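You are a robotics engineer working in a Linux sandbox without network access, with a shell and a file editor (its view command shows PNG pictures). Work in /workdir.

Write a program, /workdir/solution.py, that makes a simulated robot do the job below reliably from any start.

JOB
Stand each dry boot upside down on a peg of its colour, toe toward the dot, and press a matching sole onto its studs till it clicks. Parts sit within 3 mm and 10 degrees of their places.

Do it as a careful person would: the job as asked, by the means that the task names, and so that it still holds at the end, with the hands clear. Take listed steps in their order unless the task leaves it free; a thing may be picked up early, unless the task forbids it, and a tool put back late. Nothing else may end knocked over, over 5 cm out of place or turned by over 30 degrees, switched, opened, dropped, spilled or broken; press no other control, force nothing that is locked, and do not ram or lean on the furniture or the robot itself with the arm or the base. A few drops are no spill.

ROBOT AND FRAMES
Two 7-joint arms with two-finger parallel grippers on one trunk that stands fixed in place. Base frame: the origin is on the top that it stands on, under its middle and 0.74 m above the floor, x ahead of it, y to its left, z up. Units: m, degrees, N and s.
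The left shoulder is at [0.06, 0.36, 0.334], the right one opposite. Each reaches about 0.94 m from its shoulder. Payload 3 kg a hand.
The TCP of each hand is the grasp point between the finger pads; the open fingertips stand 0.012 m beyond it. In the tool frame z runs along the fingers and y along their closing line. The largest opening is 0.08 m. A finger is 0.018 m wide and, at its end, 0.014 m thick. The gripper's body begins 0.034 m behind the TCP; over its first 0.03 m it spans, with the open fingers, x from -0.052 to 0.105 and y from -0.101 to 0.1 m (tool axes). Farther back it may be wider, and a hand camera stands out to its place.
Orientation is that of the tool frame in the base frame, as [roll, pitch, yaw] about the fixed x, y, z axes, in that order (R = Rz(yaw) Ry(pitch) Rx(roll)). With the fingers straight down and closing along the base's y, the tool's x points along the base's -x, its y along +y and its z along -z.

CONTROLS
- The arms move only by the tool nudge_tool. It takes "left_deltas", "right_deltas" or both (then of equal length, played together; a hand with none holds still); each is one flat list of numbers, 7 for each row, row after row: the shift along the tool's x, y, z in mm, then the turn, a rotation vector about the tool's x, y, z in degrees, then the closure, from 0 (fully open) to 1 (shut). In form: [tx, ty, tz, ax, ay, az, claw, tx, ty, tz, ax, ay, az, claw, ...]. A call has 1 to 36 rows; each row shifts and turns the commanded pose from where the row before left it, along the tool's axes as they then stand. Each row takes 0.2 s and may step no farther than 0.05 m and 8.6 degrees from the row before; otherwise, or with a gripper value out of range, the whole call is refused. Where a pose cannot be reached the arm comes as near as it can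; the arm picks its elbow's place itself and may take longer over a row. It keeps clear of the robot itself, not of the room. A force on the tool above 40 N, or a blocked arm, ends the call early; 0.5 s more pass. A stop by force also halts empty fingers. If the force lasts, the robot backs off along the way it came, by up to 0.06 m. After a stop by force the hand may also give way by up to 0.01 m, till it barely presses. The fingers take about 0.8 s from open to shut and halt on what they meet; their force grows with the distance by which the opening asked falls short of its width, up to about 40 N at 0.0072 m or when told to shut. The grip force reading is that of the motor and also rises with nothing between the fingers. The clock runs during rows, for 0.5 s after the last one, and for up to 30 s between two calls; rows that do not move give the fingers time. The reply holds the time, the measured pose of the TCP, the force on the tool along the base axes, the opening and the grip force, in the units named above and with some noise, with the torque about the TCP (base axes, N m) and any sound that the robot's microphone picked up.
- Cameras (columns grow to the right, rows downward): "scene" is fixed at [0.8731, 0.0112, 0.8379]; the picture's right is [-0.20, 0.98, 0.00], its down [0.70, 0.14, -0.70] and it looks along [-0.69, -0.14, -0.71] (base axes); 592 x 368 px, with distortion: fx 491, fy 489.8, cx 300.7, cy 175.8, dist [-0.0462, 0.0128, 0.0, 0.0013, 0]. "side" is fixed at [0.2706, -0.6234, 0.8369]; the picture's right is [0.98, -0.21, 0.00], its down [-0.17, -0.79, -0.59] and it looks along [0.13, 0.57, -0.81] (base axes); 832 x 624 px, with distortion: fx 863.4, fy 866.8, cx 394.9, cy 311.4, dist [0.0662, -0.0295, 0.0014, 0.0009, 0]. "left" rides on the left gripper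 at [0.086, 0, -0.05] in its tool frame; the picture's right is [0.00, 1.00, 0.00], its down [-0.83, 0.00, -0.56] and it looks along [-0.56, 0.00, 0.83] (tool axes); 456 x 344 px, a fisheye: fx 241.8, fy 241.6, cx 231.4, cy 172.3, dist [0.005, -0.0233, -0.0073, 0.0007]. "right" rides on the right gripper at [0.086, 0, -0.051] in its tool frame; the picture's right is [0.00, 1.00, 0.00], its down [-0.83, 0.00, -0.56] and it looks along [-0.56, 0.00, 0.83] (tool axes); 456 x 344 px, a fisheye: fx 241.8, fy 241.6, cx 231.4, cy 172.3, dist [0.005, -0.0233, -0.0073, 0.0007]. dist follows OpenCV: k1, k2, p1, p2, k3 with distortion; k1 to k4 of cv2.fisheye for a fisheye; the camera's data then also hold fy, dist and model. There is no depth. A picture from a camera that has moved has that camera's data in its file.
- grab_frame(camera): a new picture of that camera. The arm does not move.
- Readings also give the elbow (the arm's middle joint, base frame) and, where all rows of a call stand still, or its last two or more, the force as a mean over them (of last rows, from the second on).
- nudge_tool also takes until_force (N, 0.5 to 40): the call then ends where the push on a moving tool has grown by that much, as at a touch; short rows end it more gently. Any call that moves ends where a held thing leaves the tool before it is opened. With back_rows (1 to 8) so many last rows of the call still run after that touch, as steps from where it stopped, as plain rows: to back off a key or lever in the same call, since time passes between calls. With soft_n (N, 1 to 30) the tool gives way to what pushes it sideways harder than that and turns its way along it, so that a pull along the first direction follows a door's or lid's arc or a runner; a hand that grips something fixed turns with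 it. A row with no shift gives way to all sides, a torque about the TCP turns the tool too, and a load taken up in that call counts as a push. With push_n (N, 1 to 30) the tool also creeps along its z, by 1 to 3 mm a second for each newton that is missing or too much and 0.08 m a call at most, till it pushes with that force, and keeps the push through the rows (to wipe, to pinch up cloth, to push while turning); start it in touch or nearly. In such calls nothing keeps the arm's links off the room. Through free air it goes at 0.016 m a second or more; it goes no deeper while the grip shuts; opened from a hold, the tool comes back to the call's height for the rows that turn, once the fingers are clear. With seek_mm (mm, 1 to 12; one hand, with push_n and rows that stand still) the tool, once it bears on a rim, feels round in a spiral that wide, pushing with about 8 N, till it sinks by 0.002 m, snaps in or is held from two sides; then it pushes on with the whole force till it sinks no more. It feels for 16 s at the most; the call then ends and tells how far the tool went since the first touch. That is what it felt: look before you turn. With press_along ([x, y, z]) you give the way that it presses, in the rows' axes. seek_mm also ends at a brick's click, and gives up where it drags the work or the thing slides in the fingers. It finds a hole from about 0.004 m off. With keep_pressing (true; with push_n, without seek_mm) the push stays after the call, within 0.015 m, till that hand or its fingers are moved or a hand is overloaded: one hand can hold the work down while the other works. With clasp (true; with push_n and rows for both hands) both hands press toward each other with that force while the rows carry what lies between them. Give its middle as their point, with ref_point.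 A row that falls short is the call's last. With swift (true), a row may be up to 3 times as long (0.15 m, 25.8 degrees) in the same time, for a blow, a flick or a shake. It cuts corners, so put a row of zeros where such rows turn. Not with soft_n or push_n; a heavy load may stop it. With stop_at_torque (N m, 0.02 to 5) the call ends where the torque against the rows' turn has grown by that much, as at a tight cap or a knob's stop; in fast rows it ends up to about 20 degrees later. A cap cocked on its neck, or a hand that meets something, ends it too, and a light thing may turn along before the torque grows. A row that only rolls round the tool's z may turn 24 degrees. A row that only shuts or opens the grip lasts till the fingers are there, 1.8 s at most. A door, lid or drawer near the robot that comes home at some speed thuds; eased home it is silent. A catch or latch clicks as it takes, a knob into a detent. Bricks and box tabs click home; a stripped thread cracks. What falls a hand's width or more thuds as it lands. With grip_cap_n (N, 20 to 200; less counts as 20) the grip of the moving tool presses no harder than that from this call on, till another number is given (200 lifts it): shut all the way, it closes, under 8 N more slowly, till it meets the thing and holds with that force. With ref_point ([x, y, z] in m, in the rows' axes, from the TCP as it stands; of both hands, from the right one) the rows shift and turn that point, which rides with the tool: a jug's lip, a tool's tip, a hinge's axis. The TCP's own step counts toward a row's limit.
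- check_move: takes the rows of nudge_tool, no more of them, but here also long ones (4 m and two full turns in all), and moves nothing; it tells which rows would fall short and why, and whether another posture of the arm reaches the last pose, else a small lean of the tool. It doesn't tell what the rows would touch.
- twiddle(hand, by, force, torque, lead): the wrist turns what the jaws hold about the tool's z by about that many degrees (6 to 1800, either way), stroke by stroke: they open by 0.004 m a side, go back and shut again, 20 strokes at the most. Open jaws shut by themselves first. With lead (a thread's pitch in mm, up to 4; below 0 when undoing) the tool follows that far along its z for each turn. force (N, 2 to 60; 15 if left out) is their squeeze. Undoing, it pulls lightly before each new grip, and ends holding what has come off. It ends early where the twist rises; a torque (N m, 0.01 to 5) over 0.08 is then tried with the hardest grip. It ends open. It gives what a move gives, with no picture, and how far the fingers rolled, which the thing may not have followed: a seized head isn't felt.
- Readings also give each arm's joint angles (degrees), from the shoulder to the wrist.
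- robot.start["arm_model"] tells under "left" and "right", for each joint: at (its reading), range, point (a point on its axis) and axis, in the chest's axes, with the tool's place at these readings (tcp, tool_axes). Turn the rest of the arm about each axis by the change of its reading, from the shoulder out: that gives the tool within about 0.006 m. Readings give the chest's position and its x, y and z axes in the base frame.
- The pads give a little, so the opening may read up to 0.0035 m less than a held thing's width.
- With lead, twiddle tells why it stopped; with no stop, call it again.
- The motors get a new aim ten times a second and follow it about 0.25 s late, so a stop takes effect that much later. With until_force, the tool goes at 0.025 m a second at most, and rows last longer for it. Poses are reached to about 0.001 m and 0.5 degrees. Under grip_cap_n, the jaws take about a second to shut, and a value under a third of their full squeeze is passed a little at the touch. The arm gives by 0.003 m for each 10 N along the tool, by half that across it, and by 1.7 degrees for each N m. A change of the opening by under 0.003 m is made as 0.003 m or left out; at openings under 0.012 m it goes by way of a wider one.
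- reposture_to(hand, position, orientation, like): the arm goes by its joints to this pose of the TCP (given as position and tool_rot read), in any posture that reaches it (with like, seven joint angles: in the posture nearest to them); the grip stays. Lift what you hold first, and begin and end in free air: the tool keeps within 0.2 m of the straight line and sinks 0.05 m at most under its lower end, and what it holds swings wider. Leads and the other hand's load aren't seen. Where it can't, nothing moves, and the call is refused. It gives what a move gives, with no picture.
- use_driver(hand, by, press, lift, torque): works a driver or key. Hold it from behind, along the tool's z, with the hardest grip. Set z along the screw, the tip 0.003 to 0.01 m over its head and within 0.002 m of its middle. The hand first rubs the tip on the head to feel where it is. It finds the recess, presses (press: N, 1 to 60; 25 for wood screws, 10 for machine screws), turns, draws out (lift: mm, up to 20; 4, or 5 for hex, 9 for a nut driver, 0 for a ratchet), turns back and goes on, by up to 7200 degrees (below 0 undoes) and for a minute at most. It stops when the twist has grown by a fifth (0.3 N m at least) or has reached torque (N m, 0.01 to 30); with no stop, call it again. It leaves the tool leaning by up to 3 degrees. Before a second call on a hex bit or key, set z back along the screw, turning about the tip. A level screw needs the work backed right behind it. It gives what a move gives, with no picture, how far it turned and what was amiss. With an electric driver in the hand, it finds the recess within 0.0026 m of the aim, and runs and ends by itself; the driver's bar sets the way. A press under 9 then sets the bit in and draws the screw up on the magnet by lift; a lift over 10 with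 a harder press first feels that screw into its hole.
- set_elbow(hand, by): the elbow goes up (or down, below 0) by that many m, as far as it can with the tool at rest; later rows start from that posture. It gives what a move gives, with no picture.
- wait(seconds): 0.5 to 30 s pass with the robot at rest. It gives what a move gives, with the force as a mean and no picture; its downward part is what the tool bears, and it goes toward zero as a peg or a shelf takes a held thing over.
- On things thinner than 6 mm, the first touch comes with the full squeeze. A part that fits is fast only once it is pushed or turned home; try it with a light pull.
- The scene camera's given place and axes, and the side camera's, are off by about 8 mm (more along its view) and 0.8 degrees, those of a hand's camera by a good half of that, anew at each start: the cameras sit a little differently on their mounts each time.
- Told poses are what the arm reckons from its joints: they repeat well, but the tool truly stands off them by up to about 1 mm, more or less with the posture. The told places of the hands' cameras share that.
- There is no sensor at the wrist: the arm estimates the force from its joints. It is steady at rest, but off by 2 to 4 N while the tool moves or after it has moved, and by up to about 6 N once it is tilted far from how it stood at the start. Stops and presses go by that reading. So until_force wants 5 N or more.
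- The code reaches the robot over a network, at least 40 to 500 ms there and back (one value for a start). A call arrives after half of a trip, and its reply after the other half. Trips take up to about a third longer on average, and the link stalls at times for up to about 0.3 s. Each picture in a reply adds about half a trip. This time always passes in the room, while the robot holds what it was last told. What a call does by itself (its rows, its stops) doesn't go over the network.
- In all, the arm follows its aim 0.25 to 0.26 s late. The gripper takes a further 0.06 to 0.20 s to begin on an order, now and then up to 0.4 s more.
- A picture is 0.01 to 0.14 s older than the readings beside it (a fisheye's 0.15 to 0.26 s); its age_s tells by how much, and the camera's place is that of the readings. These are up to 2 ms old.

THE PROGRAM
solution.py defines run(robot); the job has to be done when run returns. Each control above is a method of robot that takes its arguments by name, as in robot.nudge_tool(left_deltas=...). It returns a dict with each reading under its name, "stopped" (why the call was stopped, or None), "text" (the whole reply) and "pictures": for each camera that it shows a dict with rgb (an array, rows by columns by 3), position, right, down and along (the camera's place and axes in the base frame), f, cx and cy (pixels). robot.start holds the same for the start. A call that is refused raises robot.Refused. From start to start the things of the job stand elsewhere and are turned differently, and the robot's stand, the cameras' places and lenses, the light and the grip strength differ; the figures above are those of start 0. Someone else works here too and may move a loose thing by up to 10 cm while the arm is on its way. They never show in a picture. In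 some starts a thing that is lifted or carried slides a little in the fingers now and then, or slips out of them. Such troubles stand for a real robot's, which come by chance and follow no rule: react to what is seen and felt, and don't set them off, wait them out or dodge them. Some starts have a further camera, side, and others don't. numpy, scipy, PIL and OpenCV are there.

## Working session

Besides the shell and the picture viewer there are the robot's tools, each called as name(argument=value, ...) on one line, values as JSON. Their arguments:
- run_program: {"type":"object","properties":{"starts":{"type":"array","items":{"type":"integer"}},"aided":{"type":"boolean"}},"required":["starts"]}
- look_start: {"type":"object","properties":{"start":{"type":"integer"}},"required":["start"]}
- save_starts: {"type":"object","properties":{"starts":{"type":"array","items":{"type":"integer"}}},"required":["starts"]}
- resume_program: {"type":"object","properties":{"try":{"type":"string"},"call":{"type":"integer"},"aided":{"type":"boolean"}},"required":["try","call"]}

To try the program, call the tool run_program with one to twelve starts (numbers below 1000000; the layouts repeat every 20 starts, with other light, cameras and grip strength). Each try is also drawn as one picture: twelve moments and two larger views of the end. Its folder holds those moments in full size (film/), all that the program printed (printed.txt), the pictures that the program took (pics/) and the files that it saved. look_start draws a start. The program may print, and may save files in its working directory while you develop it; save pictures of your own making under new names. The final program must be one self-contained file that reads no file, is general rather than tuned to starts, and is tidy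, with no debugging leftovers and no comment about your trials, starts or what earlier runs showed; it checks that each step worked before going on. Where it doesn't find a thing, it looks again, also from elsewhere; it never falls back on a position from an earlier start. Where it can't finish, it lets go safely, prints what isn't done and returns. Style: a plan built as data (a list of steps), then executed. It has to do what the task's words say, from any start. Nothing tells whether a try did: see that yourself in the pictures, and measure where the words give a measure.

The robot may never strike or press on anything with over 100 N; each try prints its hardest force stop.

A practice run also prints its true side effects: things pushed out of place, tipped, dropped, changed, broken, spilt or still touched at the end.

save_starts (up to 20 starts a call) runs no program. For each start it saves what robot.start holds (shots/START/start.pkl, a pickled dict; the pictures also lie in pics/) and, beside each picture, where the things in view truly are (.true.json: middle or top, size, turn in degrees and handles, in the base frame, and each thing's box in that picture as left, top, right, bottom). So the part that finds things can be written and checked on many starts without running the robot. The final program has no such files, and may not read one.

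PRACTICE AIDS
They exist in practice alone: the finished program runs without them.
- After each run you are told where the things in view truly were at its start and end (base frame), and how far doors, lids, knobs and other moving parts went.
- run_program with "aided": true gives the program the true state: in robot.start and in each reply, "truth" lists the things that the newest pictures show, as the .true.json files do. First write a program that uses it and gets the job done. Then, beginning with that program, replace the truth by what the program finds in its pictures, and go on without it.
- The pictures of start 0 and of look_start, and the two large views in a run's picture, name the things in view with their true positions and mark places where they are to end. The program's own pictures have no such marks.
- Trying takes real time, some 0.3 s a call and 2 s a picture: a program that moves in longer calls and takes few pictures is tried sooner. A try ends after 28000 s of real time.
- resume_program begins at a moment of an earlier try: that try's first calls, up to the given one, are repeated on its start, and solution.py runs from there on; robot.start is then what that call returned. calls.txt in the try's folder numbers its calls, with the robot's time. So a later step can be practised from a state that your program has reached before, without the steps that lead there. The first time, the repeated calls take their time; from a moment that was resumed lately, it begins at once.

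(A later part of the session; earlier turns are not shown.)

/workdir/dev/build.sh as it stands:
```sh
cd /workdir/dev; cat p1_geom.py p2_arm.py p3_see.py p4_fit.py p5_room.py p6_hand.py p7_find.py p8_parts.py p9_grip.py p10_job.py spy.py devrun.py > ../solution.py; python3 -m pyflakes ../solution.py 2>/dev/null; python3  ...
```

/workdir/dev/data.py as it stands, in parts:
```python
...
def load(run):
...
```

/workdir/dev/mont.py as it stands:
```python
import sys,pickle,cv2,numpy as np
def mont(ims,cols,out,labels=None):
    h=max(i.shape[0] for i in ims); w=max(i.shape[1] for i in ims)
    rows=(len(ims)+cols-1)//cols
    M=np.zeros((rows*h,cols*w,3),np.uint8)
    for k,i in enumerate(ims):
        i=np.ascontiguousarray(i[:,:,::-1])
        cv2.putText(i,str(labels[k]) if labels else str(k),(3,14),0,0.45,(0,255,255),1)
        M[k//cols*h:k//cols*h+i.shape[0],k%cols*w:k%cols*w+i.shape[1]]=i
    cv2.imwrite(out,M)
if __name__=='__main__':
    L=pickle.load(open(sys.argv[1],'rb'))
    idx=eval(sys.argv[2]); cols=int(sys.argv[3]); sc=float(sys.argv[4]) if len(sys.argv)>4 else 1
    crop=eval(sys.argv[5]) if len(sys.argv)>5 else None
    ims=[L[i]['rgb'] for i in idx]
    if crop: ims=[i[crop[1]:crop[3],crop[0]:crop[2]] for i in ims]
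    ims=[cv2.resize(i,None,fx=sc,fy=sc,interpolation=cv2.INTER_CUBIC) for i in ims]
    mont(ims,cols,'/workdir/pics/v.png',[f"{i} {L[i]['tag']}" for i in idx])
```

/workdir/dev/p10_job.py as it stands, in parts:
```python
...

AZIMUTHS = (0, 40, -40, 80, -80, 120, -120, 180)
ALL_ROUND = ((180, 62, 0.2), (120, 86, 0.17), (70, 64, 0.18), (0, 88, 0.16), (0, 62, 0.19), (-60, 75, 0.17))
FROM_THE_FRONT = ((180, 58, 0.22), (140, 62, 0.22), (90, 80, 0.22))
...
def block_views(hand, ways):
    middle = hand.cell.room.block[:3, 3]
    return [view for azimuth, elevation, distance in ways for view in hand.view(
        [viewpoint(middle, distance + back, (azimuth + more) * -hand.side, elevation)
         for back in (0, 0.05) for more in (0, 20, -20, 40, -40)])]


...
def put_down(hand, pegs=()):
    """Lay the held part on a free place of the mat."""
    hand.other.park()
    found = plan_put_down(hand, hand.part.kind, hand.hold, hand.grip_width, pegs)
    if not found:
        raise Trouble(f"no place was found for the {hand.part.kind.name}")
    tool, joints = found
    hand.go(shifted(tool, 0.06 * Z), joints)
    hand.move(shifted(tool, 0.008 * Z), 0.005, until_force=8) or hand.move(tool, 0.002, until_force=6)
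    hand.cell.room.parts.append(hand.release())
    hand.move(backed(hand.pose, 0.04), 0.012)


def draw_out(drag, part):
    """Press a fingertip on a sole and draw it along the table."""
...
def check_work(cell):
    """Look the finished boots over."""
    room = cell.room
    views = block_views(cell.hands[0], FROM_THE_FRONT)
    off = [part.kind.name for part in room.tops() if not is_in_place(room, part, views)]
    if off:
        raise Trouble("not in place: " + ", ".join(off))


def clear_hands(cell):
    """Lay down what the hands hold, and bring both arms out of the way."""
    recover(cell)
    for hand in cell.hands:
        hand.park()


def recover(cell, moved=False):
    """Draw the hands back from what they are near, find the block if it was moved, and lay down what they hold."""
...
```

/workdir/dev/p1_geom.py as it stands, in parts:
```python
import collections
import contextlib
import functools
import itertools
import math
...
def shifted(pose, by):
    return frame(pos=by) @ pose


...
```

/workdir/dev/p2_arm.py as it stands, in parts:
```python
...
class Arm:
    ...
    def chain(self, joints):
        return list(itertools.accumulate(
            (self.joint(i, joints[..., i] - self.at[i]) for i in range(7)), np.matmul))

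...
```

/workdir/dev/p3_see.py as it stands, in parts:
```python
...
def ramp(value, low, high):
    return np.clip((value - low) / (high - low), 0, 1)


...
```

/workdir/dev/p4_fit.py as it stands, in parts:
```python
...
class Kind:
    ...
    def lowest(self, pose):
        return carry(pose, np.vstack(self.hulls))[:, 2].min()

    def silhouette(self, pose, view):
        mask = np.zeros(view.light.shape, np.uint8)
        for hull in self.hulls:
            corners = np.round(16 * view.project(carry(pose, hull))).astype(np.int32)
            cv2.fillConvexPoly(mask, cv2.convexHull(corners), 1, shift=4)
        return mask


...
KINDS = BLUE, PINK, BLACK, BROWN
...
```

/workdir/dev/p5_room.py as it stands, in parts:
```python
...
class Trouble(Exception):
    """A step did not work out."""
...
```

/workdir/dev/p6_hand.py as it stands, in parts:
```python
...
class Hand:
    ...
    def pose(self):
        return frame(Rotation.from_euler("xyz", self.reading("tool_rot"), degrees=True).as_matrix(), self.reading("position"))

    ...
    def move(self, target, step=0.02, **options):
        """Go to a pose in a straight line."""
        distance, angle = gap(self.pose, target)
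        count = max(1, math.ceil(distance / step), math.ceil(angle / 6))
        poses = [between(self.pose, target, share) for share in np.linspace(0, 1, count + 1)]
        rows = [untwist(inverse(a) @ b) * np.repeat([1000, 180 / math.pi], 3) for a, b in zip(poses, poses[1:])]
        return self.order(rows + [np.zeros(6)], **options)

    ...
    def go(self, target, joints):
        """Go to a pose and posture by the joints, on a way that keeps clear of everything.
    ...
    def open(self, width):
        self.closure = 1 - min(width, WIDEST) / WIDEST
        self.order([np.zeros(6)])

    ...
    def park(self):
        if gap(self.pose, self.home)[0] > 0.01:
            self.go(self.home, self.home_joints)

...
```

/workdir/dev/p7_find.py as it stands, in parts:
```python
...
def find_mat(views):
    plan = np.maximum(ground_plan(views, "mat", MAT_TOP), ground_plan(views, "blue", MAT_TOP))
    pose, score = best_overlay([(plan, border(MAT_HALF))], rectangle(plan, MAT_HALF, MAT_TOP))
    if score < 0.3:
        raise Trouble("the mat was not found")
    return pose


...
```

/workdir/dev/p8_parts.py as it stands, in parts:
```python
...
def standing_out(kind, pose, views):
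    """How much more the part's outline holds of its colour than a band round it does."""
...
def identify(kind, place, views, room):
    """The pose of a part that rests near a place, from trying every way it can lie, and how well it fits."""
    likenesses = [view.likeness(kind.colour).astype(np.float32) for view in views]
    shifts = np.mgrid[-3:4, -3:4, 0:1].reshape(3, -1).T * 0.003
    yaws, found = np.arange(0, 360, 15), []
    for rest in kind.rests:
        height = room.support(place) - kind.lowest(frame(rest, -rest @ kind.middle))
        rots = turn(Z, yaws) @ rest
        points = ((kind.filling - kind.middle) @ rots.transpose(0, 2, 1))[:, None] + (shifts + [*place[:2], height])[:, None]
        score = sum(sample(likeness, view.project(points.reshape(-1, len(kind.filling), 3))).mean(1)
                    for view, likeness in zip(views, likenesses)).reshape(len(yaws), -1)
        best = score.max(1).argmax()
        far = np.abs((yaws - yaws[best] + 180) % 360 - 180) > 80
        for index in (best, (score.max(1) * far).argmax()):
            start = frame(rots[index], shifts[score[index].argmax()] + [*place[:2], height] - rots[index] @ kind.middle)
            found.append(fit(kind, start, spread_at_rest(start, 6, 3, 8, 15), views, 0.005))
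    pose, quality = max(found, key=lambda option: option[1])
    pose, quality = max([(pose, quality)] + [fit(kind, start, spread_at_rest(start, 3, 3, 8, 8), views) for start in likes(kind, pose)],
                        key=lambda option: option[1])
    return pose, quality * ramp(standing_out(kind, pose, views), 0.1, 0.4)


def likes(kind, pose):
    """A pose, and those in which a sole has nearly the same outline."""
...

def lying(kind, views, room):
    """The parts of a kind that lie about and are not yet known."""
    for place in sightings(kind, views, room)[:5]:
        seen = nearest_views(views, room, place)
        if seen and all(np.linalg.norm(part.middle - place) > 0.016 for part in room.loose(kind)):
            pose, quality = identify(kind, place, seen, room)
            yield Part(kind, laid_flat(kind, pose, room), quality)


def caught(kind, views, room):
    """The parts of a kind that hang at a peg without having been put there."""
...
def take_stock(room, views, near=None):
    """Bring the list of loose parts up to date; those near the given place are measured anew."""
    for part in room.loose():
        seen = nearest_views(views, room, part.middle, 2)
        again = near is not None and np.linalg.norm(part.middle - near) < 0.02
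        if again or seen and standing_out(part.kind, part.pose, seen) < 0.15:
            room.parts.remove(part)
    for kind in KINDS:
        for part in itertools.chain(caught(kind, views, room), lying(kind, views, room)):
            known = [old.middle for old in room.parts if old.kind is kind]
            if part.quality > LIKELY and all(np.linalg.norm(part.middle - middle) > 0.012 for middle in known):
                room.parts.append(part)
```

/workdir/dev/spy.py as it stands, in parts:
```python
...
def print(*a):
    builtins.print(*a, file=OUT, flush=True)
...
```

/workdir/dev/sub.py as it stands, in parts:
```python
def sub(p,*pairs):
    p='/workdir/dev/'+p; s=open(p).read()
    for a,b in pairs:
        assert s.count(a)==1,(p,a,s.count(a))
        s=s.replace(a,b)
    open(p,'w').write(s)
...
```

```bash
cd /workdir; ls; ls shots | head -30 | tr '\n' ' '; python3 - <<'E'
import json,glob,collections
c=collections.Counter()
for f in sorted(glob.glob('shots/*/pics/*scene*.true.json')):
    d=json.load(open(f))
    items=d if isinstance(d,list) else d.get('things',d)
    for it in items: c[it['name'] if isinstance(it,dict) else it]+=1
print(c)
E
cat dev/sub.py dev/data.py dev/truth.py
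```

```text
dev
pics
runs
shots
solution.py
start0
0 1 10 11 12 13 14 15 16 17 18 19 2 3 4 5 6 7 8 9 Counter({'dry blue boot': 40, 'dry pink boot': 40, 'large black sole': 40, 'small brown sole': 40, 'small work board': 12, 'peg block': 10, 'clay doughnut': 3})
def sub(p,*pairs):
    p='/workdir/dev/'+p; s=open(p).read()
    for a,b in pairs:
        assert s.count(a)==1,(p,a,s.count(a))
        s=s.replace(a,b)
    open(p,'w').write(s)
def func(p,name,new):
    """replace a top-level function"""
    import re
    p='/workdir/dev/'+p; s=open(p).read()
    m=re.search(r'^def '+name+r'\(.*?(?=^\S|\Z)',s,re.S|re.M); assert m,name
    open(p,'w').write(s[:m.start()]+new.strip('\n')+'\n\n\n'+s[m.end():])
import glob,os,sys
P="p1_geom p2_arm p3_see p4_fit p5_room p6_hand p7_find p8_parts p9_grip p10_job".split()
exec(''.join(open(f'/workdir/dev/{p}.py').read() for p in P if os.path.exists(f'/workdir/dev/{p}.py')))
import pickle,time
sys.path.insert(0,'/workdir/dev')
from mont import mont
np.set_printoptions(precision=4, suppress=True, linewidth=170)
def load(run):
    D=pickle.load(open(f'/workdir/runs/{run}/log.pkl','rb')); L=D['log']
    cell=Cell(type('R',(),{'start':D['start']})())
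    truth={}
    for d in L:
        h=cell.hands[HANDS.index(d['cam'])]
        v=View(d,d[d['cam']+'_pose'],d[d['cam']+'_opening'],h.camera); v.tag=d['tag']; v.cam=d['cam']; v.d=d; d['view']=v
        for t in d['truth'] or []: truth[(t['name'],round(t['centre'][0],2),round(t['centre'][1],2))]=t
    return cell,[d['view'] for d in L],list(truth.values())
def loadcal(n):
    cell,V,T=load(f'010_start{n}'); c=pickle.load(open('/workdir/dev/cal10.pkl','rb'))[n]
    for h,(m,w) in zip(cell.hands,c['cams']): h.camera.mount=m; h.camera.white=w
    cell.room.mat,cell.room.block,cell.room.colours=c['mat'],c['block'],c['col']
    return cell,V,T
KIND={k.colour:k for k in KINDS}
def draw(v,kind,pose,size=110,sc=2,edges=True):
    c=v.project(carry(pose,kind.middle))
    im=cv2.getRectSubPix(v.rgb,(size,size),tuple(map(float,c)))
    im=cv2.resize((255*(im/255)**0.8).astype(np.uint8),None,fx=sc,fy=sc,interpolation=cv2.INTER_CUBIC)
    f=lambda p:(p-c)*sc+size*sc/2-0.5
    for h in kind.hulls:
        cv2.polylines(im,[cv2.convexHull(np.round(16*f(v.project(carry(pose,h)))).astype(np.int32))],True,(255,255,0),1,cv2.LINE_AA,4)
    if edges:
        e,r,_=edge_rays(kind,pose,[v],0.002)
        for p in f(v.project(e+r*0.1)).round().astype(int):
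            if 0<=p[0]<size*sc and 0<=p[1]<size*sc: im[p[1],p[0]]=(255,0,0)
    return im

def TRACE(*a,**k): pass
def state(run,i):
    """cell as it stood at picture i of a run, and all views"""
    D=pickle.load(open(f'/workdir/runs/{run}/log.pkl','rb')); L=D['log']
    cell=Cell(type('R',(),{'start':D['start']})()); d=L[i]; s=d['state']; room=cell.room
    room.block,room.mat,room.colours=s['block'],s['mat'],s['colours']
    for c,pose,peg,q in s['parts']:
        p=Part(KIND[c],pose,q); p.peg=peg; room.parts.append(p)
    cell.readings=dict(cell.readings)
    for h,(m,w),held in zip(cell.hands,s['cams'],s['held']):
        h.camera.mount,h.camera.white=m,w; P=d[h.name+'_pose']
        cell.readings.update({h.name+'_position':P[:3,3],h.name+'_tool_rot':Rotation.from_matrix(P[:3,:3]).as_euler('xyz',degrees=True),h.name+'_joint angles':d[h.name+'_q'],h.name+'_opening':d[h.name+'_opening']})
        if held: h.part=Part(KIND[held[0]],P@held[1]); h.hold=held[1]; h.grip_width=d[h.name+'_opening']
    V=[]
    for d in L:
        v=View(d,d[d['cam']+'_pose'],d[d['cam']+'_opening'],cell.hands[HANDS.index(d['cam'])].camera); v.d=d; V.append(v)
    return cell,V
import json,glob
def things(n):
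    d={}
    for f in glob.glob(f'/workdir/shots/{n}/pics/000_*.true.json'):
        for t in json.load(open(f))['things']: d[(t['name'],)+tuple(t.get('centre',t.get('top')))]=t
    return list(d.values())
if __name__=='__main__':
    for n in range(20):
        T=things(n)
        print(n,len(T),' | '.join(f"{t['name'].split()[1]} {t['centre'][0]:.3f} {t['centre'][1]:.3f} y{t['yaw']:.0f} t{t['tilt']}" for t in T if 'sole' in t['name']))
    print({t['name'] for n in range(20) for t in things(n)})
```

```bash
cd /workdir/dev; python3 - <<'E'
from sub import *
sub('p1_geom.py',("import contextlib\n","import contextlib\nimport copy\n"))
sub('p7_find.py',("""    if score < 0.3:
        raise Trouble("the mat was not found")""","""    if score < 0.15:
        raise Trouble("the mat was not found")"""))
sub('p8_parts.py',('''def lying(kind, views, room):''','''def past_the_pegs(view, room):
    """A copy of a view without the pixels that the parts at the pegs cover."""
    view = copy.copy(view)
    for part in room.parts:
        if part.peg is not None:
            view.free = view.free * (1 - cv2.dilate(part.kind.silhouette(part.pose, view), np.ones((5, 5))))
    return view


def lying(kind, views, room):'''),
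('''    for kind in KINDS:
        for part in itertools.chain(caught(kind, views, room), lying(kind, views, room)):''',
'''    unhidden = [past_the_pegs(view, room) for view in views]
    for kind in KINDS:
        for part in itertools.chain(caught(kind, views, room), lying(kind, unhidden, room)):'''),
('''    return pose, quality * ramp(standing_out(kind, pose, views), 0.1, 0.4)


def likes''','''    on_edge = not kind.is_boot and abs(pose[2, 2]) < 0.7
    return pose, quality * ramp(standing_out(kind, pose, views), 0.1, 0.4) * (0.8 if on_edge else 1)


def likes'''))
sub('p10_job.py',("AZIMUTHS = (0, 40, -40, 80, -80, 120, -120, 180)\n",""),
('''    hand.go(shifted(tool, 0.06 * Z), joints)
    hand.move(shifted(tool, 0.008 * Z), 0.005, until_force=8) or''','''    hand.go(shifted(tool, 0.06 * Z), joints)
    let_go(hand, tool)


def let_go(hand, tool):
    """Lower the hand to a pose, or till it touches, open the fingers and draw back."""
    hand.move(shifted(tool, 0.008 * Z), 0.005, until_force=8) or'''),
('''    views = block_views(cell.hands[0], FROM_THE_FRONT)
    off =''','''    views = block_views(cell.hands[0], FROM_THE_FRONT)
    if len(views) < 2:
        views += block_views(cell.hands[1], FROM_THE_FRONT)
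    off ='''),
('''    recover(cell)
    for hand in cell.hands:
        hand.park()
''','''    with contextlib.suppress(Trouble):
        recover(cell)
    for hand in cell.hands:
        if hand.part:
            let_go(hand, shifted(hand.pose, -hand.part.kind.lowest(hand.pose @ hand.hold) * Z))
    for hand in cell.hands:
        hand.park()
'''))
E
bash build.sh
```

```text
(no output)
```

run_program(starts=[0,3,16,10,15,19], aided=true)

```text
start 0: the program ran to its end; ended at 1000 s after 656 calls; force stops 0; side effects: none; picture: runs/018_start0/film.png
truly, at the start (base frame, m): dry blue boot middle [0.222, -0.254, 0.02], turned 17.0 degrees; dry blue boot middle [0.316, 0.088, 0.02], turned -120.0 degrees; dry pink boot middle [0.318, -0.186, 0.018], turned 66.0 degrees; dry pink boot middle [0.228, 0.153, 0.018], turned 106.0 degrees; large black sole middle [0.119, 0.052, 0.006], turned -173.0 degrees; large black sole middle [0.406, -0.088, 0.006], turned 121.0 degrees; small brown sole middle [0.343, 0.25, 0.006], turned -23.0 degrees; small brown sole middle [0.123, -0.217, 0.006], turned 94.0 degrees
truly, at the end (base frame, m): dry blue boot middle [0.223, -0.117, 0.072], turned 87.0 degrees; dry blue boot middle [0.223, -0.072, 0.072], turned 90.0 degrees; dry pink boot middle [0.222, 0.016, 0.068], turned 91.0 degrees; dry pink boot middle [0.222, -0.029, 0.068], turned 90.0 degrees; large black sole middle [0.225, -0.073, 0.095], turned 90.0 degrees; large black sole middle [0.224, -0.118, 0.095], turned 87.0 degrees; small brown sole middle [0.223, 0.016, 0.086], turned 91.0 degrees; small brown sole middle [0.223, -0.029, 0.086], turned 90.0 degrees

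start 3: the program ran to its end; ended at 870 s after 565 calls; force stops 0; side effects: none; picture: runs/018_start3/film.png
truly, at the start (base frame, m): dry blue boot middle [0.222, -0.154, 0.02], turned 17.0 degrees; dry blue boot middle [0.316, 0.188, 0.02], turned -120.0 degrees; dry pink boot middle [0.318, -0.086, 0.018], turned 66.0 degrees; dry pink boot middle [0.228, 0.253, 0.018], turned 106.0 degrees; large black sole middle [0.112, -0.011, 0.006], turned 113.0 degrees; large black sole middle [0.109, 0.097, 0.006], turned -45.0 degrees; small brown sole middle [0.278, 0.356, 0.006], turned 80.0 degrees; small brown sole middle [0.331, 0.093, 0.015], turned -152.0 degrees
truly, at the end (base frame, m): dry blue boot middle [0.222, -0.016, 0.072], turned 89.0 degrees; dry blue boot middle [0.222, 0.028, 0.072], turned 90.0 degrees; dry pink boot middle [0.221, 0.072, 0.068], turned 90.0 degrees; dry pink boot middle [0.221, 0.116, 0.068], turned 90.0 degrees; large black sole middle [0.224, -0.017, 0.095], turned 90.0 degrees; large black sole middle [0.224, 0.029, 0.095], turned 90.0 degrees; small brown sole middle [0.223, 0.116, 0.086], turned 90.0 degrees; small brown sole middle [0.223, 0.073, 0.086], turned 90.0 degrees

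start 16: the program ran to its end; ended at 1258 s after 716 calls; force stops 1, the hardest at 40 N; side effects: none; picture: runs/018_start16/film.png
truly, at the start (base frame, m): dry blue boot middle [0.222, -0.154, 0.02], turned 17.0 degrees; dry blue boot middle [0.316, 0.188, 0.02], turned -120.0 degrees; dry pink boot middle [0.318, -0.086, 0.018], turned 66.0 degrees; dry pink boot middle [0.228, 0.253, 0.018], turned 107.0 degrees; large black sole middle [0.1, 0.235, 0.006], turned 124.0 degrees; large black sole middle [0.415, 0.021, 0.006], turned 110.0 degrees; small brown sole middle [0.39, 0.169, 0.01], turned -138.0 degrees; small brown sole middle [0.148, 0.038, 0.006], turned 102.0 degrees
truly, at the end (base frame, m): dry blue boot middle [0.223, 0.032, 0.072], turned 91.0 degrees; dry blue boot middle [0.223, -0.012, 0.072], turned 90.0 degrees; dry pink boot middle [0.221, 0.076, 0.068], turned 92.0 degrees; dry pink boot middle [0.221, 0.119, 0.068], turned 90.0 degrees; large black sole middle [0.224, 0.032, 0.095], turned 90.0 degrees; large black sole middle [0.225, -0.012, 0.095], turned 90.0 degrees; small brown sole middle [0.223, 0.075, 0.086], turned 89.0 degrees; small brown sole middle [0.222, 0.119, 0.087], turned 90.0 degrees

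start 10: the program ran to its end; ended at 1273 s after 657 calls; force stops 0; side effects: none; picture: runs/018_start10/film.png
truly, at the start (base frame, m): dry blue boot middle [0.172, -0.154, 0.02], turned 17.0 degrees; dry blue boot middle [0.266, 0.188, 0.02], turned -120.0 degrees; dry pink boot middle [0.268, -0.086, 0.018], turned 66.0 degrees; dry pink boot middle [0.178, 0.253, 0.018], turned 106.0 degrees; large black sole middle [0.283, -0.019, 0.015], turned 80.0 degrees; large black sole middle [0.192, -0.275, 0.006], turned -169.0 degrees; small brown sole middle [0.091, 0.151, 0.006], turned 9.0 degrees; small brown sole middle [0.27, 0.09, 0.015], turned 38.0 degrees; small work board middle [0.225, 0.05, 0.005], turned 90.0 degrees
truly, at the end (base frame, m): dry blue boot middle [0.173, -0.016, 0.072], turned 90.0 degrees; dry blue boot middle [0.173, 0.029, 0.072], turned 90.0 degrees; dry pink boot middle [0.171, 0.117, 0.068], turned 92.0 degrees; dry pink boot middle [0.171, 0.073, 0.068], turned 91.0 degrees; large black sole middle [0.174, 0.029, 0.095], turned 91.0 degrees; large black sole middle [0.174, -0.016, 0.095], turned 91.0 degrees; small brown sole middle [0.171, 0.073, 0.087], turned 91.0 degrees; small brown sole middle [0.173, 0.117, 0.086], turned 90.0 degrees

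start 15: the program ran to its end; ended at 912 s after 608 calls; force stops 0; side effects: none; picture: runs/018_start15/film.png
truly, at the start (base frame, m): dry blue boot middle [0.222, -0.254, 0.02], turned 17.0 degrees; dry blue boot middle [0.316, 0.088, 0.02], turned -120.0 degrees; dry pink boot middle [0.318, -0.186, 0.018], turned 66.0 degrees; dry pink boot middle [0.228, 0.153, 0.018], turned 106.0 degrees; large black sole middle [0.416, 0.21, 0.006], turned 0.0 degrees; large black sole middle [0.289, -0.354, 0.006], turned 144.0 degrees; small brown sole middle [0.143, -0.157, 0.006], turned 10.0 degrees; small brown sole middle [0.123, 0.014, 0.006], turned 162.0 degrees
truly, at the end (base frame, m): dry blue boot middle [0.223, -0.116, 0.072], turned 89.0 degrees; dry blue boot middle [0.223, -0.072, 0.072], turned 90.0 degrees; dry pink boot middle [0.221, 0.016, 0.068], turned 90.0 degrees; dry pink boot middle [0.221, -0.028, 0.068], turned 89.0 degrees; large black sole middle [0.225, -0.117, 0.095], turned 89.0 degrees; large black sole middle [0.225, -0.072, 0.095], turned 89.0 degrees; small brown sole middle [0.223, -0.029, 0.086], turned 89.0 degrees; small brown sole middle [0.223, 0.016, 0.086], turned 90.0 degrees

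start 19: the program ran to its end; ended at 1244 s after 829 calls; force stops 0; side effects: none; picture: runs/018_start19/film.png
truly, at the start (base frame, m): dry blue boot middle [0.222, -0.154, 0.02], turned 17.0 degrees; dry blue boot middle [0.316, 0.188, 0.02], turned -120.0 degrees; dry pink boot middle [0.318, -0.086, 0.018], turned 66.0 degrees; dry pink boot middle [0.228, 0.253, 0.018], turned 106.0 degrees; large black sole middle [0.336, 0.341, 0.006], turned -144.0 degrees; large black sole middle [0.131, 0.103, 0.006], turned -5.0 degrees; small brown sole middle [0.418, 0.011, 0.006], turned 140.0 degrees; small brown sole middle [0.127, 0.009, 0.006], turned -96.0 degrees
truly, at the end (base frame, m): dry blue boot middle [0.223, -0.015, 0.072], turned 91.0 degrees; dry blue boot middle [0.316, 0.188, 0.02], turned -120.0 degrees; dry pink boot middle [0.222, 0.073, 0.068], turned 91.0 degrees; dry pink boot middle [0.222, 0.117, 0.068], turned 90.0 degrees; large black sole middle [0.225, -0.015, 0.095], turned 91.0 degrees; large black sole middle [0.131, 0.103, 0.006], turned -5.0 degrees; small brown sole middle [0.224, 0.072, 0.086], turned 91.0 degrees; small brown sole middle [0.224, 0.117, 0.086], turned 90.0 degrees
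```

```bash
cd /workdir; cut -c1-200 runs/018_start19/trace.txt | grep -v -E "in place|studs|touch|push|boot down|marks" | head -120
```

```text
  57 14 cal right 6 0.88 [226.6  49.7  33.9]
  83 20 cal left 6 0.89 [226.5  50.1  34.2]
  110 22 plan pink boot 0.81 [ 0.319 -0.089  0.019] [0.014 0.999 0.029] ('left', 243, 3, (True, 2))
  127 24 pick 2 0.72 0.95 [ 0.1 -1.   0.1 -0.6  0.4  0.6]
  127 24 turned 0
  135 25 hold left pink boot 0.61 [-0.02 -0.41 -0.46 -0.02 -0.35  0.  ]
  141 26 hold left pink boot 0.62 [-0.02 -0.4  -0.79  0.06 -0.29 -0.01]
  150 28 meet 2 0.57 [-0.6 -1.   0.1 -0.7  1.5  1.5] [0.364 0.025 0.19 ]
  160 29 hold right pink boot 0.78 [ 0.    0.02 -0.51  0.1   0.14  0.09]
  172 31 hold right pink boot 0.85 [ 0.46  0.03 -0.43  0.06 -0.09  0.21]
  207 35 plan pink boot 0.82 [0.225 0.252 0.019] [-0.006 -1.     0.012] None
  207 35 bring out ('right', 243, 0, 0.0195) None
  216 36 pick 1 0.85 0.91 [-0.18  0.31 -0.93 -0.74  0.31 -0.12]
  216 36 turned 0
  227 37 hold right pink boot 0.85 [-0.09  0.37  0.31 -0.2   0.11  0.04]
  253 39 plan pink boot 0.78 [0.328 0.016 0.019] [ 0.019 -0.999  0.027] None
  253 39 bring out ('left', 266, 0, 0.0195) None
  269 41 pick 2 0.81 0.93 [-0.12  0.57 -0.21 -0.85 -0.14  0.72]
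  269 41 turned 0
  281 42 hold left pink boot 0.87 [ 0.1  -0.41 -0.93 -0.03 -0.15 -0.36]
  299 44 plan pink boot 0.83 [0.329 0.015 0.019] [-0.005 -1.     0.018] None
  299 44 bring out ('left', 266, 0, 0.0195) None
  310 46 pick 2 0.79 0.93 [-0.02  0.6  -0.39 -0.98 -0.02  0.67]
  310 46 turned 0
  318 47 hold left pink boot 0.88 [-0.05 -0.1  -0.33  0.08 -0.41 -0.71]
  335 49 plan pink boot 0.85 [0.329 0.015 0.019] [-0.014 -1.     0.007] None
  335 49 bring out ('left', 266, 0, 0.0195) None
  347 51 pick 2 0.8 0.93 [-0.15  0.26 -0.12 -0.56  0.24 -0.11]
  347 51 turned 0
  355 52 hold left pink boot 0.88 [-0.07  0.24 -0.07  0.1  -0.31 -0.45]
  372 54 plan pink boot 0.83 [0.329 0.015 0.019] [-0.018 -1.     0.005] ('left', 230, 12, (True, 3))
  383 56 pick 2 0.81 0.94 [ 0.28  0.61  0.23 -0.14  0.21  0.14]
  383 56 turned 0
  393 57 hold left pink boot 0.78 [-0.   0.6  0.6  1.5  0.2 -0.3]
   @refused left [ 61  11  -6 160   6  -5   4] [  73   -2  -33  159  111   40 -153] [0.324 0.051 0.139]
  402 58 hold left pink boot 0.74 [ 0.02  0.59 -0.68  0.17  0.14 -0.34]
  409 60 meet 2 0.59 [ 0.5 -0.1 -0.6 -1.3 -0.  -0.7] [0.324 0.025 0.149]
  419 61 hold right pink boot 0.83 [ 0.5  0.   0.2 -0.1 -1.5  0.2]
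  430 63 hold right pink boot 0.87 [ 0.05  0.01  0.17 -0.25 -0.94 -0.07]
  462 67 plan blue boot 0.71 [ 0.219 -0.157  0.021] [-0.004  1.    -0.004] ('right', 248, 0, (True, 0))
  475 68 pick 1 0.76 0.91 [-0.28 -0.43  0.46 -0.38 -0.81  0.06]
  475 68 turned 0
  485 69 hold right blue boot 0.66 [-0.7 -0.7  0.1 -0.9  1.  -0.6]
  490 70 hold right blue boot 0.68 [-0.7 -0.8  0.1 -1.5  0.9 -0.4]
  497 72 meet 2 0.56 [-1.3 -1.1 -1.9 -1.4 -1.   2.2] [0.324 0.024 0.15 ]
  507 73 hold left blue boot 0.76 [ 1.  -0.   0.2 -0.5 -1.2 -0.3]
  518 75 hold left blue boot 0.76 [ 1.  -0.1  0.4 -0.3 -0.9 -0.2]
  543 79 plan blue boot 0.5 [0.31  0.211 0.014] [ 0.362 -0.912 -0.191] None
  543 79 bring out None None
stand blue boot 2 on its peg: neither hand gets at the blue boot
  554 81 plan blue boot 0.5 [0.31  0.211 0.014] [ 0.362 -0.912 -0.191] None
  554 81 bring out None None
stand blue boot 2 on its peg: neither hand gets at the blue boot
  564 83 plan blue boot 0.5 [0.31  0.211 0.014] [ 0.362 -0.912 -0.191] None
  564 83 bring out None None
stand blue boot 2 on its peg: neither hand gets at the blue boot
  574 85 plan blue boot 0.5 [0.31  0.211 0.014] [ 0.362 -0.912 -0.191] None
  574 85 bring out None None
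stand blue boot 2 on its peg: neither hand gets at the blue boot
  584 87 plan blue boot 0.5 [0.31  0.211 0.014] [ 0.362 -0.912 -0.191] None
  584 87 bring out None None
stand blue boot 2 on its peg: neither hand gets at the blue boot
  614 90 plan brown sole 0.72 [0.127 0.009 0.004] [0. 0. 1.] None
  614 90 bring out None ('left', 262, array([0.  , 0.04, 0.  ]))
  651 92 plan brown sole 0.92 [0.417 0.011 0.004] [0. 0. 1.] ('right', 260, 0, (False, 2))
  665 94 pick 2 0.77 0.82 [ 0.31 -0.2   0.2  -0.    0.    0.61]
  665 94 turned 0.6
  676 95 hold right brown sole 0.94 [ 0.01 -0.08  0.07  0.2  -0.04  0.31]
  682 97 hold right brown sole 0.86 [ 0.25 -0.13  0.03  0.26 -0.54  0.02]
  708 101 plan brown sole 0.82 [0.127 0.044 0.004] [0. 0. 1.] None
  708 101 bring out ('right', 242, 14, 0.02) None
  718 102 pick 1 0.91 0.83 [-0.2 -0.6  0.3  0.  -0.  -1.1]
  718 102 turned 0.54
  725 103 hold right brown sole 0.92 [-0.   0.1  0.  -0.3 -1.3  0.2]
  725 103 SLID 0.93 [-0.   0.1  0.1 -0.6 -1.5  0.4]
  745 105 plan brown sole 0.84 [ 0.33  -0.055  0.013] [0. 0. 1.] ('right', 266, 0, (False, 3))
  755 107 pick 2 0.89 0.88 [ 0.15  0.11 -0.03  0.    0.   -0.02]
  755 107 turned 0.62
  767 108 hold right brown sole 0.96 [ 0.1  -0.1   0.29  0.13 -0.3   0.17]
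  774 110 hold right brown sole 0.91 [ 0.07 -0.11  0.39  0.08 -0.81  0.16]
press a sole onto pink boot 2: the pink boot is not where it was
  830 121 block again [1.   1.   1.   0.98 0.58 0.76 0.37 0.43] [226.5  50.4  34.1]
  862 123 plan pink boot 0.67 [0.219 0.115 0.068] [-0.091 -0.046 -0.995] None
  862 123 bring out ('right', 248, 16, 0.018) None
  876 125 pick 2 0.6 0.91 [-0.29  0.17 -0.35 -0.08 -0.73 -0.65]
  876 125 turned 0
  887 126 hold right pink boot 0.85 [ 0.6  -0.04 -0.13  0.15  0.29  0.1 ]
  907 128 plan pink boot 0.85 [ 0.329 -0.126  0.027] [-0.012 -0.003 -1.   ] ('right', 240, 0, (False, 3))
  920 130 pick 2 0.68 0.89 [ 0.4 -0.4  0.2 -1.  -0.5  0.2]
  920 130 turned 0
  928 131 hold right pink boot 0.88 [ 0.41  0.04  0.03 -0.01 -0.63  0.17]
  937 133 hold right pink boot 0.85 [ 0.02  0.04 -0.14 -0.08 -0.01  0.01]
  961 137 plan brown sole 0.96 [ 0.329 -0.056  0.013] [0. 0. 1.] ('right', 266, 0, (False, 3))
  970 139 pick 2 0.94 0.89 [ 0.33  0.26  0.22 -0.   -0.    0.2 ]
  970 139 turned 0.62
  982 140 hold right brown sole 0.9 [ 0.04 -0.03  0.13  0.02 -0.54  0.02]
  988 142 hold right brown sole 0.92 [ 0.26 -0.07 -0.05 -0.18 -0.55 -0.13]
  1021 146 plan black sole 0.91 [0.336 0.34  0.004] [0. 0. 1.] ('right', 226, 0, (False, 0))
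  1036 148 pick 2 0.86 0.73 [ 0.37  0.24  0.54 -0.    0.01  0.05]
  1036 148 turned 0.56
  1044 149 hold right black sole 0.96 [ 0.01 -0.09 -0.19  0.01 -0.12  0.26]
  1051 151 hold right black sole 0.84 [ 2.4 -0.1  3.1 -0.1  2.   0. ]
  1051 151 SLID 0.88 [ 4.8 -0.2  1.6 -0.1  1.2 -0.7]
   @ 1063.1 call 709 nudge_tool stopped in row 8 (right hand): it sank and bears again, or is held from two sides; the commanded pose is now the measured one snap
  1063 151 SEEK [-1.  -0.4  1.1] [2.0, 2.6, 3.3]
  1081 155 plan blue boot 0.5 [0.31  0.211 0.014] [ 0.362 -0.912 -0.191] None
  1081 155 bring out None None
press a sole onto blue boot 2: neither hand gets at the blue boot
  1090 157 plan blue boot 0.5 [0.31  0.211 0.014] [ 0.362 -0.912 -0.191] None
  1090 157 bring out None None
press a sole onto blue boot 2: neither hand gets at the blue boot
  1099 159 plan blue boot 0.5 [0.31  0.211 0.014] [ 0.362 -0.912 -0.191] None
  1099 159 bring out None None
press a sole onto blue boot 2: neither hand gets at the blue boot
  1109 161 plan blue boot 0.5 [0.31  0.211 0.014] [ 0.362 -0.912 -0.191] None
  1109 161 bring out None None
press a sole onto blue boot 2: neither hand gets at the blue boot
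  1118 163 plan blue boot 0.5 [0.31  0.211 0.014] [ 0.362 -0.912 -0.191] None
  1118 163 bring out None None
press a sole onto blue boot 2: neither hand gets at the blue boot
```

```bash
cd /workdir; for s in 0 3 16 10 15; do echo == $s; cut -c1-200 runs/018_start$s/trace.txt | grep -v -E "in place|studs|touch|push|boot down|marks|hold| pick |turned| meet| cal " ; done
```

```text
== 0
  109 22 plan pink boot 0.72 [ 0.319 -0.189  0.02 ] [0.021 0.999 0.037] ('right', 252, 3, (True, 3))
  168 31 SLID 0.81 [ 3.3 -0.1 -2.5 -0.6 -1.3 -0.4]
   @ 179.7 call 116 nudge_tool stopped in row 8 (left hand): it sank and bears again, or is held from two sides; the commanded pose is now the measured one None
  202 35 plan pink boot 0.8 [0.225 0.152 0.019] [ 0.005 -1.     0.001] None
  202 35 bring out ('right', 259, 0, 0.0195) None
  240 39 plan pink boot 0.76 [ 0.33  -0.05   0.019] [-0.    -1.     0.014] ('right', 239, 12, (True, 2))
  332 52 plan blue boot 0.68 [0.313 0.089 0.021] [ 0.014 -1.     0.019] ('left', 252, 3, (True, 1))
  418 64 plan blue boot 0.7 [ 0.221 -0.256  0.022] [0.05  0.998 0.037] ('right', 238, 0, (True, 0))
  505 76 plan brown sole 0.92 [ 0.123 -0.217  0.004] [0. 0. 1.] None
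  505 76 bring out ('left', 171, 39, 0.0366) ('left', 280, array([0.  , 0.04, 0.  ]))
  551 78 plan brown sole 0.92 [ 0.123 -0.18   0.004] [0. 0. 1.] None
  551 78 bring out ('left', 240, 11, 0.02) None
  591 82 plan brown sole 0.91 [0.343 0.251 0.004] [0. 0. 1.] ('right', 244, 0, (False, 3))
  628 87 SLID 0.94 [ 3.2  0.2  0.9 -0.4  0.3 -0.2]
  663 91 plan brown sole 0.94 [0.329 0.09  0.013] [0. 0. 1.] None
  663 91 bring out ('left', 255, 7, 0.02) None
  700 96 plan brown sole 0.92 [0.33  0.056 0.013] [0. 0. 1.] ('left', 266, 0, (False, 2))
  759 105 plan black sole 0.94 [ 0.405 -0.088  0.004] [0. 0. 1.] ('left', 256, 0, (False, 0))
  830 114 plan black sole 0.87 [0.118 0.051 0.004] [0. 0. 1.] None
  830 114 bring out ('right', 225, 31, 0.044) None
  889 118 plan black sole 0.9 [ 0.331 -0.156  0.013] [0. 0. 1.] None
  889 118 bring out ('right', 235, 19, 0.024) None
  932 123 plan black sole 0.82 [ 0.329 -0.19   0.013] [0. 0. 1.] ('left', 250, 0, (False, 1))
all done
times {'reposture_to': (166, 2.18), 'wait': (133, 0.91), 'grab_frame': (133, 0.73), 'nudge_tool': (224, 2.01)} cpu 132
== 3
  112 22 plan pink boot 0.83 [ 0.319 -0.089  0.02 ] [0.046 0.998 0.046] ('left', 243, 3, (True, 2))
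  217 35 plan pink boot 0.79 [0.225 0.252 0.02 ] [ 0.039 -0.999  0.03 ] None
  217 35 bring out ('right', 241, 3, 0.0195) None
  254 39 plan pink boot 0.82 [ 0.329 -0.019  0.019] [-0.005 -1.     0.007] ('left', 236, 12, (True, 3))
  348 52 unsure blue boot 0.5 [0.31  0.213 0.014]
  348 52 plan blue boot 0.68 [0.313 0.189 0.021] [ 0.017 -1.     0.015] ('left', 248, 0, (True, 1))
  443 64 plan blue boot 0.72 [ 0.22  -0.157  0.022] [0.044 0.998 0.04 ] ('right', 251, 0, (True, 0))
  524 76 plan brown sole 0.93 [0.331 0.092 0.013] [0. 0. 1.] ('right', 260, 0, (False, 2))
  594 85 plan brown sole 0.86 [0.277 0.356 0.004] [0. 0. 1.] None
  594 85 bring out ('left', 228, 19, 0.02) None
  635 89 plan brown sole 0.92 [0.329 0.155 0.013] [0. 0. 1.] ('right', 255, 0, (False, 3))
  700 98 plan black sole 0.93 [0.109 0.098 0.004] [0. 0. 1.] ('right', 243, 0, (False, 1))
  769 106 plan black sole 0.84 [ 0.111 -0.011  0.004] [0. 0. 1.] None
  769 106 bring out None ('left', 285, array([ 0.035 , -0.0606,  0.    ]))
  806 108 plan black sole 0.89 [ 0.146 -0.071  0.004] [0. 0. 1.] ('left', 229, 0, (False, 0))
  828 112 SLID 0.85 [ 0.1 -0.   0.4  0.3 -1.2  0. ]
all done
times {'reposture_to': (148, 2.11), 'wait': (117, 0.92), 'grab_frame': (117, 0.83), 'nudge_tool': (183, 1.99)} cpu 103
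== 16
  126 22 plan pink boot 0.82 [ 0.319 -0.088  0.02 ] [0.041 0.998 0.039] ('left', 244, 3, (True, 2))
  238 35 plan pink boot 0.79 [0.225 0.252 0.019] [-0.02  -1.     0.003] None
  238 35 bring out ('right', 242, 0, 0.0195) None
  287 39 plan pink boot 0.85 [0.328 0.05  0.019] [ 0.008 -1.     0.03 ] ('left', 223, 12, (True, 3))
   @refused left [ 71  11  -7 156  72  -4 -52] [  55   -1  -14  159  111   41 -153] [0.324 0.052 0.14 ]
   @refused left [ 71  11  -7 156  72  -4 -52] [  63    5  -10  158   92   18 -103] [0.303 0.08  0.088]
  389 52 plan blue boot 0.69 [0.312 0.19  0.021] [-0.014 -1.    -0.015] ('left', 244, 3, (True, 0))
  491 64 plan blue boot 0.78 [ 0.22  -0.156  0.021] [0.023 1.    0.002] ('right', 246, 3, (True, 1))
   @ 579.7 call 333 nudge_tool stopped in row 8 (left hand): it sank and bears again, or is held from two sides; the commanded pose is now the measured one None
  607 76 plan brown sole 0.79 [0.148 0.038 0.004] [0. 0. 1.] None
  607 76 bring out None ('right', 277, array([0.  , 0.04, 0.  ]))
   @ 634.7 call 357 nudge_tool stopped in row 6 (right hand): the force on the tool passed its limit at 40 N (the readings are from after the stop); the commanded pose is now the measured one None
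  652 78 plan brown sole 0.85 [0.389 0.169 0.008] [0.165 0.192 0.967] None
  652 78 bring out ('left', 250, 11, 0.02) None
  680 81 SLID 0.96 [ 0.2 -0.1  0.1  1.1 -2.7 -0.8]
  707 83 plan brown sole 0.84 [ 0.33  -0.052  0.013] [0. 0. 1.] ('right', 266, 0, (False, 2))
  730 86 SLID 0.93 [ 0.98 -0.08  0.49  0.51  0.48  0.06]
  775 92 plan brown sole 0.93 [0.147 0.049 0.004] [0. 0. 1.] None
  775 92 bring out None ('right', 284, array([0.  , 0.04, 0.  ]))
  816 94 plan brown sole 0.9 [0.148 0.081 0.004] [0. 0. 1.] ('right', 254, 0, (False, 3))
  881 102 plan black sole 0.8 [0.1   0.234 0.004] [0. 0. 1.] None
  881 102 bring out None ('right', 227, array([-0. , -0.1,  0. ]))
  928 104 plan black sole 0.93 [0.099 0.137 0.004] [0. 0. 1.] ('right', 233, 0, (False, 1))
press a sole onto blue boot 1: the blue boot is not where it was
  1027 119 block again [1.   1.   1.   1.   0.58 0.45 0.37 0.46] [226.3  54.1  33.5]
  1059 121 plan black sole 0.94 [0.415 0.02  0.004] [0. 0. 1.] ('left', 262, 0, (False, 0))
  1094 126 SLID 0.76 [ 2.   0.1  1.4  1.   0.1 -0.8]
  1135 130 plan black sole 0.82 [ 0.33  -0.049  0.013] [0. 0. 1.] None
  1135 130 bring out ('right', 252, 14, 0.024) None
  1181 135 plan black sole 0.9 [ 0.329 -0.055  0.013] [0. 0. 1.] ('right', 266, 0, (False, 1))
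all done
times {'reposture_to': (201, 2.46), 'wait': (145, 1.14), 'grab_frame': (145, 0.92), 'nudge_tool': (223, 2.45)} cpu 155
== 10
  138 22 plan pink boot 0.85 [ 0.269 -0.089  0.02 ] [0.011 0.999 0.034] ('left', 246, 3, (True, 3))
  175 26 SLID 0.67 [-0.1 -1.6 -0.1 -3.7 -0.4  0.6]
  260 35 plan pink boot 0.79 [0.175 0.252 0.019] [-0.008 -1.     0.004] None
  260 35 bring out ('right', 223, 25, 0.03528) None
  317 39 plan pink boot 0.86 [ 0.279 -0.09   0.019] [ 0.008 -1.     0.016] ('left', 246, 12, (True, 2))
   @refused left [ 70  18  -4 140 -38  20 100] [  55  -11  -12  162  106   36 -145] [0.314 0.051 0.179]
  428 52 plan blue boot 0.71 [0.263 0.189 0.021] [ 0.026 -1.     0.009] ('left', 225, 0, (True, 1))
  553 64 plan blue boot 0.78 [ 0.17  -0.157  0.022] [0.037 0.998 0.053] ('left', 236, 14, (True, 0))
   @refused right [ 36  -2  13 148 126  27 101] [ 71 -12  -9 158  -4  34  65] [ 0.24  -0.016  0.182]
  653 76 plan brown sole 0.94 [0.27  0.091 0.013] [0. 0. 1.] None
  653 76 bring out ('right', 236, 27, 0.0366) None
  710 80 plan brown sole 0.92 [0.279 0.05  0.013] [0. 0. 1.] ('right', 263, 0, (False, 3))
  793 89 plan brown sole 0.92 [0.092 0.152 0.004] [0. 0. 1.] None
  793 89 bring out ('right', 221, 7, 0.02) None
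  848 93 plan brown sole 0.92 [0.279 0.119 0.013] [0. 0. 1.] ('right', 260, 0, (False, 2))
  919 102 plan black sole 0.9 [ 0.282 -0.019  0.013] [0. 0. 1.] None
  919 102 bring out ('right', 259, 7, 0.024) None
  974 107 plan black sole 0.84 [ 0.28  -0.02   0.013] [0. 0. 1.] ('right', 266, 0, (False, 1))
  1052 116 plan black sole 0.93 [ 0.192 -0.276  0.004] [0. 0. 1.] None
  1052 116 bring out ('right', 199, 39, 0.044) ('left', 277, array([0.02  , 0.0346, 0.    ]))
  1115 118 plan black sole 0.91 [ 0.212 -0.243  0.004] [0. 0. 1.] None
  1115 118 bring out ('left', 236, 11, 0.024) None
  1158 122 plan black sole 0.54 [ 0.128 -0.014  0.023] [-0.167 -0.986  0.016] None
  1158 122 bring out None None
press a sole onto blue boot 2: neither hand gets at the black sole
  1173 124 not at black sole [0.613 0.354 0.006]
  1184 126 plan black sole 0.86 [ 0.279 -0.09   0.013] [0. 0. 1.] ('left', 256, 0, (False, 0))
all done
times {'reposture_to': (161, 2.58), 'wait': (136, 1.19), 'grab_frame': (136, 1.04), 'nudge_tool': (222, 2.58)} cpu 149
== 15
  107 22 plan pink boot 0.79 [ 0.319 -0.189  0.02 ] [0.026 0.998 0.061] ('right', 254, 3, (True, 3))
  193 35 plan pink boot 0.83 [0.225 0.152 0.019] [ 0.015 -1.     0.014] None
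  193 35 bring out ('right', 258, 0, 0.0195) None
  231 39 plan pink boot 0.84 [ 0.33  -0.049  0.019] [-0.007 -1.     0.009] ('right', 238, 12, (True, 2))
  313 52 plan blue boot 0.64 [0.312 0.089 0.021] [ 0.017 -0.999  0.031] ('left', 252, 3, (True, 1))
  398 65 plan blue boot 0.7 [ 0.22  -0.257  0.021] [0.037 0.999 0.028] ('right', 227, 0, (True, 0))
  485 77 plan brown sole 0.91 [ 0.142 -0.156  0.004] [0. 0. 1.] None
  485 77 bring out ('left', 227, 27, 0.0366) None
  531 81 plan brown sole 0.89 [0.33  0.056 0.013] [0. 0. 1.] ('left', 266, 0, (False, 2))
  600 90 plan brown sole 0.86 [0.123 0.014 0.004] [0. 0. 1.] None
  600 90 bring out None ('right', 301, array([0.  , 0.07, 0.  ]))
  643 92 plan brown sole 0.92 [0.123 0.084 0.004] [0. 0. 1.] None
  643 92 bring out ('right', 242, 7, 0.02) None
  687 96 plan brown sole 0.93 [ 0.33  -0.051  0.013] [0. 0. 1.] ('right', 267, 0, (False, 3))
  753 105 plan black sole 0.76 [ 0.289 -0.355  0.004] [0. 0. 1.] ('right', 222, 0, (False, 1))
   @refused right [  36   13  -44  157 -148  -16   87] [ 57 -13  -7 161  -2  32  53] [ 0.292 -0.073  0.168]
   @refused right [  36   13  -44  157 -148  -16   87] [ 46   0 -25 159 -75   8  70] [ 0.401 -0.167  0.123]
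  825 114 unsure black sole 0.49 [ 0.173 -0.091  0.022]
  825 114 not at black sole [ 0.172 -0.116  0.022]
  837 116 unsure black sole 0.41 [ 0.171 -0.003  0.023]
  837 116 not at black sole [ 0.169 -0.028  0.023]
  848 118 plan black sole 0.9 [0.416 0.211 0.004] [0. 0. 1.] ('left', 263, 0, (False, 0))
all done
times {'reposture_to': (158, 2.06), 'wait': (128, 0.88), 'grab_frame': (128, 0.74), 'nudge_tool': (192, 2.17)} cpu 127
```

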